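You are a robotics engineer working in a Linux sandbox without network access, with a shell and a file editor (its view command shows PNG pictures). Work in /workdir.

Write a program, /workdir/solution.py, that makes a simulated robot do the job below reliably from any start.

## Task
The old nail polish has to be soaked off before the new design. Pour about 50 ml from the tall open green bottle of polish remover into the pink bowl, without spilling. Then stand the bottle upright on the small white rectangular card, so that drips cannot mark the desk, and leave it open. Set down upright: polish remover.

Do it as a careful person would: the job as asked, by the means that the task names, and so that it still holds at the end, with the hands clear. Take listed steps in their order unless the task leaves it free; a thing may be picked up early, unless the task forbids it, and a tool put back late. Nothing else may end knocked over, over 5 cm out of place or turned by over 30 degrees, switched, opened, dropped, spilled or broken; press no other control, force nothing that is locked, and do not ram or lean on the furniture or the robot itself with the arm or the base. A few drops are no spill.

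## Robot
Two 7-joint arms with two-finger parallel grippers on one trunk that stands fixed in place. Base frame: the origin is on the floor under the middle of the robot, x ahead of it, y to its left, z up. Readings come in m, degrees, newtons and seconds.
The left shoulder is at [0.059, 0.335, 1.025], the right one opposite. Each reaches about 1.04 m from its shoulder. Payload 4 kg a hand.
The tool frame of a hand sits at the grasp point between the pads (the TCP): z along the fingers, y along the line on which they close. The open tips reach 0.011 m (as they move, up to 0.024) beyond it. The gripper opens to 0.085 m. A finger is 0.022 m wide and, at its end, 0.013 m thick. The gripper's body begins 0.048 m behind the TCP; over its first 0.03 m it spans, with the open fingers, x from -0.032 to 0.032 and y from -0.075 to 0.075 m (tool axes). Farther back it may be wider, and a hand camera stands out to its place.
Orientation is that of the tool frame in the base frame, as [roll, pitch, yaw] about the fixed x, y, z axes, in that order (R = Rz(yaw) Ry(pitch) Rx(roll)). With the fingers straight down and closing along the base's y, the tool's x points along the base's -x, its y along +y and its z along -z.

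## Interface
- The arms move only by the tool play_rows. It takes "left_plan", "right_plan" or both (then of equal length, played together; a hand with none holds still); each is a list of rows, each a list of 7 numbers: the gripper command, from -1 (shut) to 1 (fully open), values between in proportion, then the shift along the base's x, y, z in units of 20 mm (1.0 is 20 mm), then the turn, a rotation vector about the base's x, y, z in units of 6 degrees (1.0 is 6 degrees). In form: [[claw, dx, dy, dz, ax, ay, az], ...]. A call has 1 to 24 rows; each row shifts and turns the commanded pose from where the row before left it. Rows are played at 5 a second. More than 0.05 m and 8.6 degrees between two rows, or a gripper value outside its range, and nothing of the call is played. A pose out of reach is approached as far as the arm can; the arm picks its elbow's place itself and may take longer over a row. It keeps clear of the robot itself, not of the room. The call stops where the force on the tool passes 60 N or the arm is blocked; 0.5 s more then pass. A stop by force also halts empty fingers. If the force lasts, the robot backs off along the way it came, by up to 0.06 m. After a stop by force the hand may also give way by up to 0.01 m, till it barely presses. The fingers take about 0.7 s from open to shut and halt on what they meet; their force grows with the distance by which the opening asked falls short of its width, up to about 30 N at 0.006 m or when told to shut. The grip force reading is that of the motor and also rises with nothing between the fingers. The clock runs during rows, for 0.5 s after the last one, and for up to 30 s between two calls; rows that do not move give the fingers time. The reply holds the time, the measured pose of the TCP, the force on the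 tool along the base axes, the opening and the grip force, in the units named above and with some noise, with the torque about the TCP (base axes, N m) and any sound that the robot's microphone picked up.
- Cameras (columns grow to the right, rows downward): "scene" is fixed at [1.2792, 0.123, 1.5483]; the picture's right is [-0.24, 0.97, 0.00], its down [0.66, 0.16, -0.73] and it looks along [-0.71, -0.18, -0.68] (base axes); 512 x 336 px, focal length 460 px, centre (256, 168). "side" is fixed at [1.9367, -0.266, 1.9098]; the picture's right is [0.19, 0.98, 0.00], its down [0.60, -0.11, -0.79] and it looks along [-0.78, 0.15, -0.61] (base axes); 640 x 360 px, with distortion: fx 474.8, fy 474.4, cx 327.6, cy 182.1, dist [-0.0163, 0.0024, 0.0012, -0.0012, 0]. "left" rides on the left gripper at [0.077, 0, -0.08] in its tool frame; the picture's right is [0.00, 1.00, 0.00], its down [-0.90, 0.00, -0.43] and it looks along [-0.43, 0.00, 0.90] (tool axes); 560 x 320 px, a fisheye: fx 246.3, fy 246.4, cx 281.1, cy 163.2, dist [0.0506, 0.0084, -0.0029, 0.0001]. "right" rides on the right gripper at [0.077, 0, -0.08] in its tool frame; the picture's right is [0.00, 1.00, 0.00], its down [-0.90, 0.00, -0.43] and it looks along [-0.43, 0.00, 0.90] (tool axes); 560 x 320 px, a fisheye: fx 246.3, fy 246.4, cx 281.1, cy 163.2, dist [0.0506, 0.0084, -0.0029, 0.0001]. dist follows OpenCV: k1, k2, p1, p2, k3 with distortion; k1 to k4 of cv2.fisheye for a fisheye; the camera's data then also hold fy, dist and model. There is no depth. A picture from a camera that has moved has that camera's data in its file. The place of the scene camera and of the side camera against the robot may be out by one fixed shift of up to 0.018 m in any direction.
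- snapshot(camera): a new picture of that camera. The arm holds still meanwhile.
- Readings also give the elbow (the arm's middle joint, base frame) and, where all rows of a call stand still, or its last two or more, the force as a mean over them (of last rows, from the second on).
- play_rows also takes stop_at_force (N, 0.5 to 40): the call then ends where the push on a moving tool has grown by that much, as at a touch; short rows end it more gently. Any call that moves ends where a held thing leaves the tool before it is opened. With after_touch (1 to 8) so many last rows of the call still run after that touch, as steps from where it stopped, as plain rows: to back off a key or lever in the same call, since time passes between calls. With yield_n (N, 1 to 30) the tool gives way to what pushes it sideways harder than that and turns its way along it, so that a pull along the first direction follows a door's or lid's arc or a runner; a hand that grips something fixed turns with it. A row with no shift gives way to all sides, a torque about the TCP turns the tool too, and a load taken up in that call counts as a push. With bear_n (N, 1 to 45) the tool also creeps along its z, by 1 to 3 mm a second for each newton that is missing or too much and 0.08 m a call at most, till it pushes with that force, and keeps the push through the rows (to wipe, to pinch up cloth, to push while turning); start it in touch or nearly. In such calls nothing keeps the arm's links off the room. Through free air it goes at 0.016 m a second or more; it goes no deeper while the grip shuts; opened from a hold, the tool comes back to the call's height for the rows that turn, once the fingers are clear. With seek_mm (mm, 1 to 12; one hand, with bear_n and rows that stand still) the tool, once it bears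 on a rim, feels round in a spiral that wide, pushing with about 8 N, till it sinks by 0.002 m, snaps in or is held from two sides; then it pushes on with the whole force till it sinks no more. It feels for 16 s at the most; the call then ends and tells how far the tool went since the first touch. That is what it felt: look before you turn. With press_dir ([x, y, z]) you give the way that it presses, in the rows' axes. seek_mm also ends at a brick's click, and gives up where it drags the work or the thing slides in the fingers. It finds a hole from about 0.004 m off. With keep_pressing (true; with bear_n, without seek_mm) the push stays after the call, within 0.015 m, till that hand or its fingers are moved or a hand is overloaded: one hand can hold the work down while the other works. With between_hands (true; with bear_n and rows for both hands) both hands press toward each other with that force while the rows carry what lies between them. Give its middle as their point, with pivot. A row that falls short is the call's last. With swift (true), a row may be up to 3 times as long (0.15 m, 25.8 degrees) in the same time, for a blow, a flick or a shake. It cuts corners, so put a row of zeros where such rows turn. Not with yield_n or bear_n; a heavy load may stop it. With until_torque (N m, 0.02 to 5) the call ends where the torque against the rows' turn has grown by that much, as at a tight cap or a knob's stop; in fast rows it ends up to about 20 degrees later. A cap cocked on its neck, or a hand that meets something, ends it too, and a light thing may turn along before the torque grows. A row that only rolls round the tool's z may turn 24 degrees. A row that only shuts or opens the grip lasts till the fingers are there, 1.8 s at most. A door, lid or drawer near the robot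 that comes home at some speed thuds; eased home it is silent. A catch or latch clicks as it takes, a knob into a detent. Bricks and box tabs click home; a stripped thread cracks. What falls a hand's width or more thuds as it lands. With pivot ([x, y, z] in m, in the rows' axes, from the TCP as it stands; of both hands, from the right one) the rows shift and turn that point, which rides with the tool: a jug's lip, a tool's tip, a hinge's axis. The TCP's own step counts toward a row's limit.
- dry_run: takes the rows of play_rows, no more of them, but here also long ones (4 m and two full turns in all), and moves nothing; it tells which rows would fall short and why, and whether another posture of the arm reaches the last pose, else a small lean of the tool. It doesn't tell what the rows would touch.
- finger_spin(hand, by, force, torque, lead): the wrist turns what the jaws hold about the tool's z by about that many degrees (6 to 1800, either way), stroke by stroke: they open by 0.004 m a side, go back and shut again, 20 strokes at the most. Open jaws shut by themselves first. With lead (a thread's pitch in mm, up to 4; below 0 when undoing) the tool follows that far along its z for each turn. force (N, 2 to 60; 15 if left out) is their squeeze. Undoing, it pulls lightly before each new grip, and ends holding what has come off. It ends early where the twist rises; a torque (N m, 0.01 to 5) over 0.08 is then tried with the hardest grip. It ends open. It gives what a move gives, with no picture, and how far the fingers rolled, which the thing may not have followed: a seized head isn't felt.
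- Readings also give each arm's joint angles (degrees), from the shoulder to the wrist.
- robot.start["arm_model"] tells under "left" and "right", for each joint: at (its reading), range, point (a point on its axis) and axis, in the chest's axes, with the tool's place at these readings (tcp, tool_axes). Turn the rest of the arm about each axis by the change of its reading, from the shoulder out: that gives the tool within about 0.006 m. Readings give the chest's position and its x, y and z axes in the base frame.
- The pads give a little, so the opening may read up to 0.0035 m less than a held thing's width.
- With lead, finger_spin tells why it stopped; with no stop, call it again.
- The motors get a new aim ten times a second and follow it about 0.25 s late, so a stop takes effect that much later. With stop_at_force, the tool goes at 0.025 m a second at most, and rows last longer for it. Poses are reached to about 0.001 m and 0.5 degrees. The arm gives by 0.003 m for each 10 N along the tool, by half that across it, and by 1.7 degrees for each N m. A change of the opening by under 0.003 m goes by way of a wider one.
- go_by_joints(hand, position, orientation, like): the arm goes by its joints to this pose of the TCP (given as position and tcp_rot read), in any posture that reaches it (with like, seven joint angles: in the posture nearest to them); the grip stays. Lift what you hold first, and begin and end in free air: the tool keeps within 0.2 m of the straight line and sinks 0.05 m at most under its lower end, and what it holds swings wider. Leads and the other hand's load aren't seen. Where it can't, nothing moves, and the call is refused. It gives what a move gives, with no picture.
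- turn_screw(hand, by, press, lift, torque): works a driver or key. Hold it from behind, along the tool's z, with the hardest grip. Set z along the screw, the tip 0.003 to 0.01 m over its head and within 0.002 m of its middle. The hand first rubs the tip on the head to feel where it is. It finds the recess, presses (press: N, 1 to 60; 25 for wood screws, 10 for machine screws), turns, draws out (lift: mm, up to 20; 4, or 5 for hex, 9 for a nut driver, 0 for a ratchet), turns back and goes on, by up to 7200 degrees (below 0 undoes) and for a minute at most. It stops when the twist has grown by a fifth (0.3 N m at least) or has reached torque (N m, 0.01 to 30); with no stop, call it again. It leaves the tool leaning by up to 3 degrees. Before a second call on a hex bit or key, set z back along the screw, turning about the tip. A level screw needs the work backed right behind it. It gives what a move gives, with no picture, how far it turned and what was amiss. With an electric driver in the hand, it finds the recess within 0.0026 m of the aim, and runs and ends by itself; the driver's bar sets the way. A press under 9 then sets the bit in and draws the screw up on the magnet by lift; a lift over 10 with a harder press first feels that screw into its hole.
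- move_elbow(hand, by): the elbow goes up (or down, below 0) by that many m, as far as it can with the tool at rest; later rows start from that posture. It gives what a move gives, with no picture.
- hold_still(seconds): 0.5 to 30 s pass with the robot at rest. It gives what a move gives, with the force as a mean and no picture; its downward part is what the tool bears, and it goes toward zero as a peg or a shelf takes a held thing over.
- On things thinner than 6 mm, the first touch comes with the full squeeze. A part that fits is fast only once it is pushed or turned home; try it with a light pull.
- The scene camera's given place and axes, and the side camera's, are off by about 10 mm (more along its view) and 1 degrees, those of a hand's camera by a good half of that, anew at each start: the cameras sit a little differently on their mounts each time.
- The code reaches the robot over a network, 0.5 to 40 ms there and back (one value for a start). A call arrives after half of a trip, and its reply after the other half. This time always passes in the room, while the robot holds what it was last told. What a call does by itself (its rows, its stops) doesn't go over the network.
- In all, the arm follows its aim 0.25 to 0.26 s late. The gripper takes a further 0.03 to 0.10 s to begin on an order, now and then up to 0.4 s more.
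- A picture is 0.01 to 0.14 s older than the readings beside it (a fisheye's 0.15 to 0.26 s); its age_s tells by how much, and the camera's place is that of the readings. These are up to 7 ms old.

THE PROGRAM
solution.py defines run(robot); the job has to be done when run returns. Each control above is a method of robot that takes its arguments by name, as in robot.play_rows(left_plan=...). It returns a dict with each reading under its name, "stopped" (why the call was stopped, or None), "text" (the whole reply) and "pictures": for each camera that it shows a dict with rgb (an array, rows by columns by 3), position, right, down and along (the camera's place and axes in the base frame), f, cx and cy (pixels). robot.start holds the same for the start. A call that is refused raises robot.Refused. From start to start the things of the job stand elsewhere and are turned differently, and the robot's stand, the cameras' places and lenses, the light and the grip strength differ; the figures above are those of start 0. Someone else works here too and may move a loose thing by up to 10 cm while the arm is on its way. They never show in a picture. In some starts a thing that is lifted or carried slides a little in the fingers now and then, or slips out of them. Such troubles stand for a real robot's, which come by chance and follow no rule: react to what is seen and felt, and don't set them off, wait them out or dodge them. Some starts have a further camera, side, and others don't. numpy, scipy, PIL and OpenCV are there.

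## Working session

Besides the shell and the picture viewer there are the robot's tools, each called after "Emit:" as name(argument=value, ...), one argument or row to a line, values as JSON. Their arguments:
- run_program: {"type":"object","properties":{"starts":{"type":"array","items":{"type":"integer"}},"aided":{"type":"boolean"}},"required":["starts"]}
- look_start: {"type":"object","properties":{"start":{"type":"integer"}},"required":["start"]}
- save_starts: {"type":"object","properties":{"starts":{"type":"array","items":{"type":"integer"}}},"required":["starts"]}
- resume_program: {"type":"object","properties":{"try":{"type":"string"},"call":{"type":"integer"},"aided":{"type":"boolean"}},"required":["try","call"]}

Start 0 reads:
time: 0.0
left_position: [0.4993, 0.2144, 1.0264]
left_tcp_rot: [-180.0, 0.0, 180.0]
left_contact_force: [-0.2, -0.7, -0.3]
left_wrist_torque: [0.02, -0.01, 0.01]
left_finger_gap: 0.0854
left_gripper_force: 0.1
left_joint angles: [-8.6, 25.0, -35.5, 83.2, 14.6, 76.5, 152.3]
left_elbow: [0.2298, 0.3633, 1.4095]
right_position: [0.4611, -0.2876, 1.0278]
right_tcp_rot: [-180.0, 0.0, -180.0]
right_contact_force: [0.0, 0.6, -0.2]
right_wrist_torque: [0.0, 0.01, 0.01]
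right_finger_gap: 0.0855
right_gripper_force: 0.0
right_joint angles: [-41.5, 33.0, -77.0, 91.8, 32.5, 81.3, 141.4]
right_elbow: [0.2229, -0.4875, 1.3833]
chest position: [0.0003, 0.0, 1.0249]
chest axes: [[1.0, -0.0002, 0.0], [0.0002, 1.0, 0.0], [0.0, 0.0, 1.0]]
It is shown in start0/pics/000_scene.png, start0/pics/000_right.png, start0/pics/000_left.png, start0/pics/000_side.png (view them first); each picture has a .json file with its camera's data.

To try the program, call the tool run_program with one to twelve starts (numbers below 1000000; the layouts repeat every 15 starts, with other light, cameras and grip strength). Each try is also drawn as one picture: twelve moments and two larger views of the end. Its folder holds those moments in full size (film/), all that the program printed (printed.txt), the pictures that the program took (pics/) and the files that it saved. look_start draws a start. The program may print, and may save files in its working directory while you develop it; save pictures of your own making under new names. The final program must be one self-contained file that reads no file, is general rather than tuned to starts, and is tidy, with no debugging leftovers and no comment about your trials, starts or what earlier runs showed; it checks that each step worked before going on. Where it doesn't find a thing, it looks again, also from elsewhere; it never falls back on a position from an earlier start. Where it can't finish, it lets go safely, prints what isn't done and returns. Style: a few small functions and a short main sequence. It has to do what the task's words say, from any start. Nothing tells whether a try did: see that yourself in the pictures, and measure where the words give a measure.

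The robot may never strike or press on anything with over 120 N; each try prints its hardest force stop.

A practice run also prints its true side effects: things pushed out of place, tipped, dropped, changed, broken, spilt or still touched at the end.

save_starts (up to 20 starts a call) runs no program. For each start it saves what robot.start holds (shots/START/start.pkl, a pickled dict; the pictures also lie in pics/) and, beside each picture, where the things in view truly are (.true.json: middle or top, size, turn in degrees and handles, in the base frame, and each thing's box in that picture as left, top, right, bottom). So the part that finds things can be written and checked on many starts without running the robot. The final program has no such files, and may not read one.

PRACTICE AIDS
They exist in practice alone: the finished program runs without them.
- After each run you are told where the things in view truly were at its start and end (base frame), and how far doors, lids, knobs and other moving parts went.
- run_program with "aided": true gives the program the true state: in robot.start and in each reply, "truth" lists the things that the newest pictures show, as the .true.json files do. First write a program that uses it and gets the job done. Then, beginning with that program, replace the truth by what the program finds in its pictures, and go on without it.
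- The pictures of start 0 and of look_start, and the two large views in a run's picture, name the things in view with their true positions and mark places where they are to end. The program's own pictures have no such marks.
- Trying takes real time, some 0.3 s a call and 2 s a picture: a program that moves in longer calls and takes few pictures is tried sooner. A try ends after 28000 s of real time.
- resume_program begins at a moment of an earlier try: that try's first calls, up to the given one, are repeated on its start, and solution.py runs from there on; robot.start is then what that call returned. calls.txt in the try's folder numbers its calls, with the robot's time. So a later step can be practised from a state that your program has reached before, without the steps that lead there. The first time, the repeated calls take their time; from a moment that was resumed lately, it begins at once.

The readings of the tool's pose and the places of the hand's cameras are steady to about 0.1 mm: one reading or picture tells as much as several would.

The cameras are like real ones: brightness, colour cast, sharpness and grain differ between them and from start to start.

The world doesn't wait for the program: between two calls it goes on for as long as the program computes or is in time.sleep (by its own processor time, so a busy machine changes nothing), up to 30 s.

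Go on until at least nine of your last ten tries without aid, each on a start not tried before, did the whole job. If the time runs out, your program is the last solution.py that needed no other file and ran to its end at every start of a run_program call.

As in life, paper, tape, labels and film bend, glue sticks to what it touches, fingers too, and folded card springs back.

```bash
cd /workdir; ls -laR . | head -50; cat start0/pics/*.json; nproc; python -V
```

```text
.:
total 16
drwxr-xr-x  4 agent agent 4096 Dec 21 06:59 .
drwxr-xr-x 22 root  root  4096 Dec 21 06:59 ..
drwxr-xr-x  2 agent agent 4096 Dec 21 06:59 pics
drwxr-xr-x  3 agent agent 4096 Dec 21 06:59 start0

./pics:
total 8
drwxr-xr-x 2 agent agent 4096 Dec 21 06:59 .
drwxr-xr-x 4 agent agent 4096 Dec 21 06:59 ..

./start0:
total 12
drwxr-xr-x 3 agent agent 4096 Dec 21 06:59 .
drwxr-xr-x 4 agent agent 4096 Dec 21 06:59 ..
drwxr-xr-x 2 agent agent 4096 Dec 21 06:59 pics

./start0/pics:
total 1100
drwxr-xr-x 2 agent agent   4096 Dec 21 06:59 .
drwxr-xr-x 3 agent agent   4096 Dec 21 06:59 ..
-rw-r--r-- 1 agent agent    271 Jan  1  1970 000_left.json
-rw-r--r-- 1 agent agent 265003 Jan  1  1970 000_left.png
-rw-r--r-- 1 agent agent    274 Jan  1  1970 000_right.json
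-rw-r--r-- 1 agent agent 259475 Jan  1  1970 000_right.png
-rw-r--r-- 1 agent agent    197 Jan  1  1970 000_scene.json
-rw-r--r-- 1 agent agent 265377 Jan  1  1970 000_scene.png
-rw-r--r-- 1 agent agent    276 Jan  1  1970 000_side.json
-rw-r--r-- 1 agent agent 305466 Jan  1  1970 000_side.png
{"position": [0.4228, 0.2143, 1.107], "right": [0.001, 1.0, -0.0005], "down": [0.9023, -0.0006, 0.4311], "along": [0.4311, -0.0008, -0.9023], "f": 246.3, "cx": 281.1, "cy": 163.2, "fy": 246.4, "dist": [0.0506, 0.0084, -0.0029, 0.0001], "model": "fisheye", "age_s": 0.226}{"position": [0.3849, -0.2873, 1.1084], "right": [0.0017, 1.0, -0.0001], "down": [0.9021, -0.0014, 0.4314], "along": [0.4314, -0.0007, -0.9021], "f": 246.3, "cx": 281.1, "cy": 163.2, "fy": 246.4, "dist": [0.0506, 0.0084, -0.0029, 0.0001], "model": "fisheye", "age_s": 0.178}{"position": [1.2792, 0.123, 1.5483], "right": [-0.2396, 0.9709, 0.0], "down": [0.6616, 0.1633, -0.7319], "along": [-0.7105, -0.1754, -0.6814], "f": 460.4, "cx": 256.0, "cy": 168.0, "age_s": 0.043}{"position": [1.9367, -0.266, 1.9098], "right": [0.1883, 0.9821, 0.0], "down": [0.5966, -0.1144, -0.7943], "along": [-0.7801, 0.1495, -0.6075], "f": 474.8, "cx": 327.6, "cy": 182.1, "fy": 474.4, "dist": [-0.0163, 0.0024, 0.0012, -0.0012, 0], "model": "radial", "age_s": 0.043}2
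Python 3.13.15
```

View /workdir/start0/pics/000_scene.png

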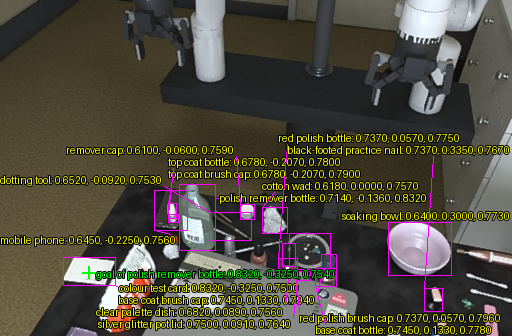

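View /workdir/start0/pics/000_right.png

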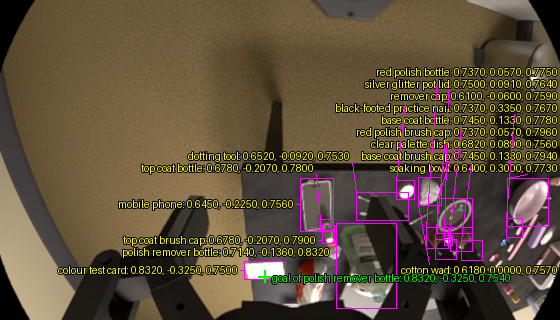

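View /workdir/start0/pics/000_left.png

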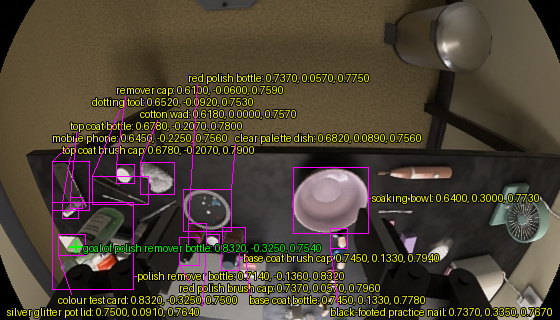

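View /workdir/start0/pics/000_side.png

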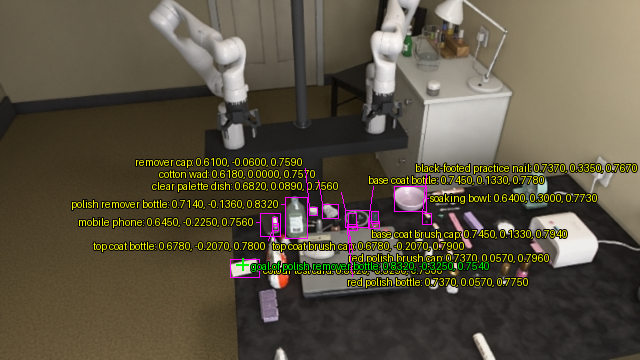

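Emit:
save_starts(
  starts=[0,1,2,3,4,5,6,7,8,9,10,11,12,13,14],
)

```text
shots/0: start.pkl, pics/000_scene.true.json, pics/000_right.true.json, pics/000_left.true.json, pics/000_side.true.json
shots/1: start.pkl, pics/000_scene.true.json, pics/000_right.true.json, pics/000_left.true.json, pics/000_side.true.json
shots/2: start.pkl, pics/000_scene.true.json, pics/000_right.true.json, pics/000_left.true.json, pics/000_side.true.json
shots/3: start.pkl, pics/000_scene.true.json, pics/000_right.true.json, pics/000_left.true.json, pics/000_side.true.json
shots/4: start.pkl, pics/000_scene.true.json, pics/000_right.true.json, pics/000_left.true.json, pics/000_side.true.json
shots/5: start.pkl, pics/000_scene.true.json, pics/000_right.true.json, pics/000_left.true.json, pics/000_side.true.json
shots/6: start.pkl, pics/000_scene.true.json, pics/000_right.true.json, pics/000_left.true.json, pics/000_side.true.json
shots/7: start.pkl, pics/000_scene.true.json, pics/000_right.true.json, pics/000_left.true.json, pics/000_side.true.json
shots/8: start.pkl, pics/000_scene.true.json, pics/000_right.true.json, pics/000_left.true.json, pics/000_side.true.json
shots/9: start.pkl, pics/000_scene.true.json, pics/000_right.true.json, pics/000_left.true.json, pics/000_side.true.json
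shots/10: start.pkl, pics/000_scene.true.json, pics/000_right.true.json, pics/000_left.true.json, pics/000_side.true.json
shots/11: start.pkl, pics/000_scene.true.json, pics/000_right.true.json, pics/000_left.true.json, pics/000_side.true.json
shots/12: start.pkl, pics/000_scene.true.json, pics/000_right.true.json, pics/000_left.true.json, pics/000_side.true.json
shots/13: start.pkl, pics/000_scene.true.json, pics/000_right.true.json, pics/000_left.true.json, pics/000_side.true.json
shots/14: start.pkl, pics/000_scene.true.json, pics/000_right.true.json, pics/000_left.true.json, pics/000_side.true.json
```

```bash
cd /workdir; ls shots/0 shots/0/pics; cat shots/0/pics/000_scene.true.json; echo; python -c "
import pickle
s=pickle.load(open('shots/0/start.pkl','rb'))
for k,v in s.items():
    if k=='pictures':
        for c,p in v.items(): print(c,{a:(b if a!='rgb' else b.shape) for a,b in p.items()})
    else: print(k,repr(v))
"; pip list 2>/dev/null
```

```text
shots/0:
pics
start.pkl

shots/0/pics:
000_left.json
000_left.png
000_left.true.json
000_right.json
000_right.png
000_right.true.json
000_scene.json
000_scene.png
000_scene.true.json
000_side.json
000_side.png
000_side.true.json
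{"time_s": 0.0, "things": [{"name": "polish remover bottle", "centre": [0.714, -0.136, 0.832], "size": [0.074, 0.041, 0.165], "yaw": -94.0, "tilt": 0, "foot_top_z": [0.75, 0.915], "box": [179, 184, 215, 250]}, {"name": "soaking bowl", "centre": [0.64, 0.3, 0.773], "size": [0.12, 0.117, 0.046], "yaw": -90.0, "tilt": 0, "foot_top_z": [0.75, 0.796], "box": [388, 222, 451, 275]}, {"name": "colour test card", "centre": [0.832, -0.325, 0.75], "size": [0.085, 0.055, 0.001], "yaw": -83.0, "tilt": 0, "foot_top_z": [0.75, 0.751], "box": [63, 257, 115, 285]}, {"name": "top coat brush cap", "centre": [0.678, -0.207, 0.79], "size": [0.018, 0.018, 0.044], "yaw": 170.0, "tilt": 0, "foot_top_z": [0.768, 0.812], "box": [168, 203, 176, 218]}, {"name": "mobile phone", "centre": [0.645, -0.225, 0.756], "size": [0.108, 0.052, 0.012], "yaw": -172.0, "tilt": 0, "foot_top_z": [0.75, 0.762], "box": [154, 190, 187, 230]}, {"name": "base coat brush cap", "centre": [0.745, 0.133, 0.794], "size": [0.025, 0.025, 0.076], "yaw": -174.0, "tilt": 0, "foot_top_z": [0.756, 0.832], "box": [321, 254, 336, 276]}, {"name": "top coat bottle", "centre": [0.678, -0.207, 0.78], "size": [0.019, 0.019, 0.037], "yaw": 170.0, "tilt": 0, "foot_top_z": [0.762, 0.799], "box": [168, 214, 178, 222]}, {"name": "clear palette dish", "centre": [0.682, 0.089, 0.756], "size": [0.087, 0.085, 0.012], "yaw": 161.0, "tilt": 0, "foot_top_z": [0.75, 0.762], "box": [289, 233, 330, 269]}, {"name": "red polish brush cap", "centre": [0.737, 0.057, 0.796], "size": [0.025, 0.025, 0.08], "yaw": -165.0, "tilt": 0, "foot_top_z": [0.756, 0.836], "box": [282, 243, 295, 266]}, {"name": "base coat bottle", "centre": [0.745, 0.133, 0.778], "size": [0.037, 0.037, 0.056], "yaw": -174.0, "tilt": 0, "foot_top_z": [0.75, 0.806], "box": [315, 268, 336,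 286]}, {"name": "cotton wad", "centre": [0.618, 0.0, 0.757], "corners": [[0.647, -0.01, 0.755], [0.63, 0.025, 0.755], [0.601, 0.01, 0.754], [0.594, -0.021, 0.755]], "top_z": 0.776, "box": [262, 207, 287, 233]}, {"name": "black-footed practice nail", "centre": [0.737, 0.335, 0.767], "size": [0.031, 0.03, 0.034], "yaw": 14.0, "tilt": 0, "foot_top_z": [0.75, 0.784], "box": [424, 288, 442, 311]}, {"name": "dotting tool", "centre": [0.652, -0.092, 0.753], "size": [0.131, 0.007, 0.006], "yaw": 65.0, "tilt": 0, "foot_top_z": [0.75, 0.756], "box": [209, 212, 251, 240]}, {"name": "remover cap", "centre": [0.61, -0.06, 0.759], "size": [0.029, 0.029, 0.018], "yaw": -90.0, "tilt": 0, "foot_top_z": [0.75, 0.768], "box": [240, 204, 254, 219]}, {"name": "silver glitter pot lid", "centre": [0.75, 0.091, 0.764], "size": [0.025, 0.025, 0.007], "yaw": -90.0, "tilt": 0, "foot_top_z": [0.761, 0.768], "box": [297, 271, 310, 280]}, {"name": "red polish bottle", "centre": [0.737, 0.057, 0.775], "size": [0.035, 0.035, 0.05], "yaw": -165.0, "tilt": 0, "foot_top_z": [0.75, 0.8], "box": [278, 258, 297, 275]}]}
stopped None
text 'time: 0.0\nleft_position: [0.4993, 0.2144, 1.0264]\nleft_tcp_rot: [-180.0, 0.0, 180.0]\nleft_contact_force: [-0.2, -0.7, -0.3]\nleft_wrist_torque: [0.02, -0.01, 0.01]\nleft_finger_gap: 0.0854\nleft_gripper_force: 0.1\nleft_joint angles: [-8.6, 25.0, -35.5, 83.2, 14.6, 76.5, 152.3]\nleft_elbow: [0.2298, 0.3633, 1.4095]\nright_position: [0.4611, -0.2876, 1.0278]\nright_tcp_rot: [-180.0, 0.0, -180.0]\nright_contact_force: [0.0, 0.6, -0.2]\nright_wrist_torque: [0.0, 0.01, 0.01]\nright_finger_gap: 0.0855\nright_gripper_force: 0.0\nright_joint angles: [-41.5, 33.0, -77.0, 91.8, 32.5, 81.3, 141.4]\nright_elbow: [0.2229, -0.4875, 1.3833]\nchest position: [0.0003, 0.0, 1.0249]\nchest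 axes: [[1.0, -0.0002, 0.0], [0.0002, 1.0, 0.0], [0.0, 0.0, 1.0]]'
time 0.0
left_position [0.4993, 0.2144, 1.0264]
left_tcp_rot [-180.0, 0.0, 180.0]
left_contact_force [-0.2, -0.7, -0.3]
left_wrist_torque [0.02, -0.01, 0.01]
left_finger_gap 0.0854
left_gripper_force 0.1
left_joint angles [-8.6, 25.0, -35.5, 83.2, 14.6, 76.5, 152.3]
left_elbow [0.2298, 0.3633, 1.4095]
right_position [0.4611, -0.2876, 1.0278]
right_tcp_rot [-180.0, 0.0, -180.0]
right_contact_force [0.0, 0.6, -0.2]
right_wrist_torque [0.0, 0.01, 0.01]
right_finger_gap 0.0855
right_gripper_force 0.0
right_joint angles [-41.5, 33.0, -77.0, 91.8, 32.5, 81.3, 141.4]
right_elbow [0.2229, -0.4875, 1.3833]
chest position [0.0003, 0.0, 1.0249]
chest axes [[1.0, -0.0002, 0.0], [0.0002, 1.0, 0.0], [0.0, 0.0, 1.0]]
scene {'position': array([1.2792, 0.123 , 1.5483]), 'right': array([-0.2396,  0.9709,  0.    ]), 'down': array([ 0.6616,  0.1633, -0.7319]), 'along': array([-0.7105, -0.1754, -0.6814]), 'f': 460.4, 'cx': 256.0, 'cy': 168.0, 'age_s': 0.043, 'rgb': (336, 512, 3)}
right {'position': array([ 0.3849, -0.2873,  1.1084]), 'right': array([ 1.7e-03,  1.0e+00, -1.0e-04]), 'down': array([ 0.9021, -0.0014,  0.4314]), 'along': array([ 4.314e-01, -7.000e-04, -9.021e-01]), 'f': 246.3, 'cx': 281.1, 'cy': 163.2, 'fy': 246.4, 'dist': array([ 0.0506,  0.0084, -0.0029,  0.0001]), 'model': 'fisheye', 'age_s': 0.178, 'rgb': (320, 560, 3)}
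left {'position': array([0.4228, 0.2143, 1.107 ]), 'right': array([ 1.e-03,  1.e+00, -5.e-04]), 'down': array([ 9.023e-01, -6.000e-04,  4.311e-01]), 'along': array([ 4.311e-01, -8.000e-04, -9.023e-01]), 'f': 246.3, 'cx': 281.1, 'cy': 163.2, 'fy': 246.4, 'dist': array([ 0.0506,  0.0084, -0.0029,  0.0001]), 'model': 'fisheye', 'age_s': 0.226, 'rgb': (320, 560, 3)}
side {'position': array([ 1.9367, -0.266 ,  1.9098]), 'right': array([0.1883, 0.9821, 0.    ]), 'down': array([ 0.5966, -0.1144, -0.7943]), 'along': array([-0.7801,  0.1495, -0.6075]), 'f': 474.8, 'cx': 327.6, 'cy': 182.1, 'fy': 474.4, 'dist': array([-0.0163,  0.0024,  0.0012, -0.0012,  0.    ]), 'model': 'radial', 'age_s': 0.043, 'rgb': (360, 640, 3)}
arm_model {'left': {'at': [-8.63, 24.98, -35.49, 83.16, 14.6, 76.5, 152.29], 'range': [[-175.0, 175.0], [-126.0, 126.0], [-175.0, 175.0], [2.0, 145.0], [-175.0, 175.0], [-117.0, 117.0], [-175.0, 175.0]], 'point': [[0.06, 0.33, -0.1284], [0.0592, 0.3353, 0.0], [0.1461, 0.355, 0.1907], [0.2314, 0.3627, 0.383], [0.4082, 0.2627, 0.3359], [0.4993, 0.2147, 0.3112], [0.4992, 0.2145, 0.1437]], 'axis': [[0.0, 0.0, -1.0], [-0.1501, 0.9887, 0.0], [0.4175, 0.0634, 0.9065], [0.398, 0.884, -0.2451], [0.8608, -0.4523, -0.2334], [0.4651, 0.8852, -0.0001], [0.0, -0.0001, -1.0]], 'slides': [False, False, False, False, False, False, False], 'tcp': [0.4992, 0.2145, 0.0017], 'tool_axes': [[-1.0, 0.0002, 0.0], [0.0002, 1.0, -0.0001], [0.0, -0.0001, -1.0]]}, 'right': {'at': [-41.48, 33.02, -76.97, 91.85, 32.48, 81.35, 141.43], 'range': [[-175.0, 175.0], [-126.0, 126.0], [-175.0, 175.0], [2.0, 145.0], [-175.0, 175.0], [-117.0, 117.0], [-175.0, 175.0]], 'point': [[0.06, -0.33, -0.1284], [0.0564, -0.334, 0.0], [0.1381, -0.4147, 0.1764], [0.221, -0.4861, 0.3562], [0.3793, -0.3532, 0.3284], [0.4611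, -0.2878, 0.3125], [0.4611, -0.2876, 0.145]], 'axis': [[0.0, 0.0, 1.0], [0.6623, 0.7492, 0.0], [-0.4082, 0.3609, -0.8385], [-0.4627, 0.71, 0.5309], [-0.7734, -0.616, 0.1498], [-0.623, 0.7822, -0.0002], [-0.0006, -0.0002, 1.0]], 'slides': [False, False, False, False, False, False, False], 'tcp': [0.4612, -0.2876, 0.003], 'tool_axes': [[-1.0, 0.0006, -0.0006], [0.0006, 1.0, 0.0002], [0.0006, 0.0002, -1.0]]}}
```

```bash
cd /workdir; cat > summ.py <<'E'
import json,glob,pickle,sys
for s in range(15):
    th={}
    for f in glob.glob(f'shots/{s}/pics/*.true.json'):
        for t in json.load(open(f))['things']: th[t['name']]=t
    st=pickle.load(open(f'shots/{s}/start.pkl','rb'))
    print('--',s,list(st['pictures']),st['left_position'],st['right_position'],st['chest position'], st['pictures']['scene']['position'])
    for n in ['polish remover bottle','soaking bowl','colour test card']:
        t=th.get(n); print('   ',n,t and (t['centre'],t['size'],t['yaw'],t['foot_top_z']))
    print('    ',len(th),[n for n in th if n not in ['polish remover bottle','soaking bowl','colour test card']] if s<2 else '')
E
python summ.py
python -c "
from PIL import Image
for cam in ['scene','left','right']:
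    ims=[Image.open(f'shots/{s}/pics/000_{cam}.png') for s in range(15)]
    w,h=max(i.size[0] for i in ims),max(i.size[1] for i in ims)
    M=Image.new('RGB',(w*3,h*5))
    for i,im in enumerate(ims): M.paste(im,((i%3)*w,(i//3)*h))
    M.save(f'pics/m_{cam}.png')
"
```

```text
-- 0 ['scene', 'right', 'left', 'side'] [0.4993, 0.2144, 1.0264] [0.4611, -0.2876, 1.0278] [0.0003, 0.0, 1.0249] [1.2792 0.123  1.5483]
    polish remover bottle ([0.714, -0.136, 0.832], [0.074, 0.041, 0.165], -94.0, [0.75, 0.915])
    soaking bowl ([0.64, 0.3, 0.773], [0.12, 0.117, 0.046], -90.0, [0.75, 0.796])
    colour test card ([0.832, -0.325, 0.75], [0.085, 0.055, 0.001], -83.0, [0.75, 0.751])
     16 ['top coat brush cap', 'mobile phone', 'base coat brush cap', 'top coat bottle', 'clear palette dish', 'red polish brush cap', 'base coat bottle', 'cotton wad', 'black-footed practice nail', 'dotting tool', 'remover cap', 'silver glitter pot lid', 'red polish bottle']
-- 1 ['scene', 'right', 'left', 'side'] [0.4301, 0.1629, 1.0906] [0.4894, -0.2362, 1.0636] [0.0, -0.0001, 1.0247] [1.3853 0.1327 1.3649]
    polish remover bottle ([0.714, -0.086, 0.832], [0.074, 0.041, 0.165], -94.0, [0.75, 0.915])
    soaking bowl ([0.64, 0.35, 0.773], [0.12, 0.117, 0.046], -90.0, [0.75, 0.796])
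    colour test card ([0.784, -0.278, 0.75], [0.085, 0.055, 0.001], -10.0, [0.75, 0.751])
     16 ['top coat brush cap', 'mobile phone', 'top coat bottle', 'dotting tool', 'red glitter pot lid', 'remover cap', 'cotton wad', 'used cotton swab', 'cotton ball', 'red polish brush cap', 'base coat brush cap', 'clear palette dish', 'white polish brush cap']
-- 2 ['scene', 'right', 'left', 'side'] [0.4439, 0.1197, 1.0986] [0.4584, -0.2919, 1.0561] [-0.0001, -0.0002, 1.0248] [1.164  0.3396 1.6177]
    polish remover bottle ([0.681, -0.326, 0.832], [0.074, 0.041, 0.165], 102.0, [0.75, 0.915])
    soaking bowl ([0.68, 0.28, 0.773], [0.12, 0.117, 0.046], 163.0, [0.75, 0.796])
    colour test card ([0.929, -0.301, 0.75], [0.085, 0.055, 0.001], -91.0, [0.75, 0.751])
     12 
-- 3 ['scene', 'right', 'left', 'side'] [0.4417, 0.1278, 1.0446] [0.4606, -0.2887, 1.08] [0.0002, 0.0001, 1.0246] [1.4054 0.556  1.6996]
    polish remover bottle ([0.764, -0.186, 0.832], [0.074, 0.041, 0.165], -94.0, [0.75, 0.915])
    soaking bowl ([0.69, 0.25, 0.773], [0.12, 0.117, 0.046], -90.0, [0.75, 0.796])
    colour test card ([0.826, -0.351, 0.75], [0.085, 0.055, 0.001], 98.0, [0.75, 0.751])
     14 
-- 4 ['scene', 'right', 'left', 'side'] [0.4459, 0.1125, 1.0839] [0.3892, -0.2453, 1.1106] [-0.0001, 0.0, 1.025] [ 1.3988 -0.5059  1.8185]
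    polish remover bottle ([0.764, -0.136, 0.832], [0.074, 0.041, 0.165], -94.0, [0.75, 0.915])
    soaking bowl ([0.69, 0.3, 0.773], [0.12, 0.117, 0.046], -90.0, [0.75, 0.796])
    colour test card ([0.862, -0.321, 0.75], [0.085, 0.055, 0.001], -70.0, [0.75, 0.751])
     8 
-- 5 ['scene', 'right', 'left', 'side'] [0.4238, 0.1784, 1.0872] [0.3975, -0.2314, 1.1142] [-0.0, -0.0001, 1.0249] [ 1.5211 -0.0199  1.8242]
    polish remover bottle ([0.814, -0.136, 0.832], [0.074, 0.041, 0.165], -94.0, [0.75, 0.915])
    soaking bowl ([0.74, 0.3, 0.773], [0.12, 0.117, 0.046], -90.0, [0.75, 0.796])
    colour test card ([0.854, -0.316, 0.75], [0.085, 0.055, 0.001], -90.0, [0.75, 0.751])
     3 
-- 6 ['scene', 'right', 'left', 'side'] [0.4344, 0.1508, 1.1183] [0.3985, -0.2295, 1.0972] [-0.0, 0.0, 1.0247] [-0.0237 -0.5548  1.7787]
    polish remover bottle ([0.869, -0.262, 0.832], [0.074, 0.041, 0.165], 94.0, [0.75, 0.915])
    soaking bowl ([0.629, 0.322, 0.773], [0.12, 0.117, 0.046], 109.0, [0.75, 0.796])
    colour test card ([0.766, -0.274, 0.75], [0.085, 0.055, 0.001], -38.0, [0.75, 0.751])
     12 
-- 7 ['scene', 'right', 'left', 'side'] [0.495, 0.2244, 1.0484] [0.4812, -0.2527, 1.0373] [-0.0, 0.0001, 1.0249] [1.2958 0.2095 1.5969]
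    polish remover bottle ([0.764, -0.136, 0.832], [0.074, 0.041, 0.165], -94.0, [0.75, 0.915])
    soaking bowl ([0.69, 0.3, 0.773], [0.12, 0.117, 0.046], -90.0, [0.75, 0.796])
    colour test card ([0.914, -0.314, 0.75], [0.085, 0.055, 0.001], 150.0, [0.75, 0.751])
     16 
-- 8 ['scene', 'right', 'left', 'side'] [0.4554, 0.0638, 1.0818] [0.3698, -0.2731, 1.1338] [-0.0001, -0.0002, 1.025] [0.756  0.6481 1.5025]
    polish remover bottle ([0.895, -0.328, 0.832], [0.074, 0.041, 0.165], -147.0, [0.75, 0.915])
    soaking bowl ([0.682, 0.284, 0.773], [0.12, 0.117, 0.046], 91.0, [0.75, 0.796])
    colour test card ([0.707, -0.329, 0.75], [0.085, 0.055, 0.001], 94.0, [0.75, 0.751])
     11 
-- 9 ['scene', 'right', 'left', 'side'] [0.4441, 0.1201, 1.0605] [0.5009, -0.2111, 1.0511] [0.0001, -0.0, 1.0248] [1.6261 0.0265 2.225 ]
    polish remover bottle ([0.714, -0.086, 0.832], [0.074, 0.041, 0.165], -94.0, [0.75, 0.915])
    soaking bowl ([0.636, 0.276, 0.773], [0.12, 0.117, 0.046], 83.0, [0.75, 0.796])
    colour test card ([0.828, -0.269, 0.75], [0.085, 0.055, 0.001], 110.0, [0.75, 0.751])
     16 
-- 10 ['scene', 'right', 'left', 'side'] [0.4356, 0.1476, 1.079] [0.5478, -0.4334, 1.0356] [0.0, -0.0, 1.0248] [ 1.612  -0.1721  1.6963]
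    polish remover bottle ([0.874, -0.301, 0.832], [0.074, 0.041, 0.165], -94.0, [0.75, 0.915])
    soaking bowl ([0.668, 0.244, 0.773], [0.12, 0.117, 0.046], 2.0, [0.75, 0.796])
    colour test card ([0.679, -0.326, 0.75], [0.085, 0.055, 0.001], 13.0, [0.75, 0.751])
     16 
-- 11 ['scene', 'right', 'left', 'side'] [0.3669, 0.0822, 1.1361] [0.4818, -0.3254, 1.0529] [-0.0, -0.0001, 1.0249] [0.6921 0.4157 1.5939]
    polish remover bottle ([0.782, -0.348, 0.832], [0.074, 0.041, 0.165], 9.0, [0.75, 0.915])
    soaking bowl ([0.656, 0.188, 0.773], [0.12, 0.117, 0.046], -92.0, [0.75, 0.796])
    colour test card ([0.617, -0.362, 0.75], [0.085, 0.055, 0.001], -18.0, [0.75, 0.751])
     15 
-- 12 ['scene', 'right', 'left', 'side'] [0.4471, 0.1066, 1.0461] [0.446, -0.3105, 1.1001] [-0.0, 0.0001, 1.0248] [1.2012 0.05   1.5867]
    polish remover bottle ([0.827, -0.325, 0.832], [0.074, 0.041, 0.165], 135.0, [0.75, 0.915])
    soaking bowl ([0.69, 0.3, 0.773], [0.12, 0.117, 0.046], -90.0, [0.75, 0.796])
    colour test card ([0.682, -0.328, 0.75], [0.085, 0.055, 0.001], -169.0, [0.75, 0.751])
     16 
-- 13 ['scene', 'right', 'left', 'side'] [0.4523, 0.0832, 1.1018] [0.4551, -0.2972, 1.05] [0.0002, -0.0002, 1.0247] [ 1.3712 -0.0763  1.4807]
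    polish remover bottle ([0.764, -0.186, 0.832], [0.074, 0.041, 0.165], -94.0, [0.75, 0.915])
    soaking bowl ([0.681, 0.222, 0.773], [0.12, 0.117, 0.046], -110.0, [0.75, 0.796])
    colour test card ([0.85, -0.37, 0.75], [0.085, 0.055, 0.001], -113.0, [0.75, 0.751])
     14 
-- 14 ['scene', 'right', 'left', 'side'] [0.4396, 0.1348, 1.1003] [0.4175, -0.1926, 1.1219] [-0.0001, 0.0001, 1.025] [ 1.2996 -0.4599  1.391 ]
    polish remover bottle ([0.714, -0.136, 0.832], [0.074, 0.041, 0.165], -94.0, [0.75, 0.915])
    soaking bowl ([0.635, 0.327, 0.773], [0.12, 0.117, 0.046], 175.0, [0.75, 0.796])
    colour test card ([0.862, -0.316, 0.75], [0.085, 0.055, 0.001], -46.0, [0.75, 0.751])
     14 
```

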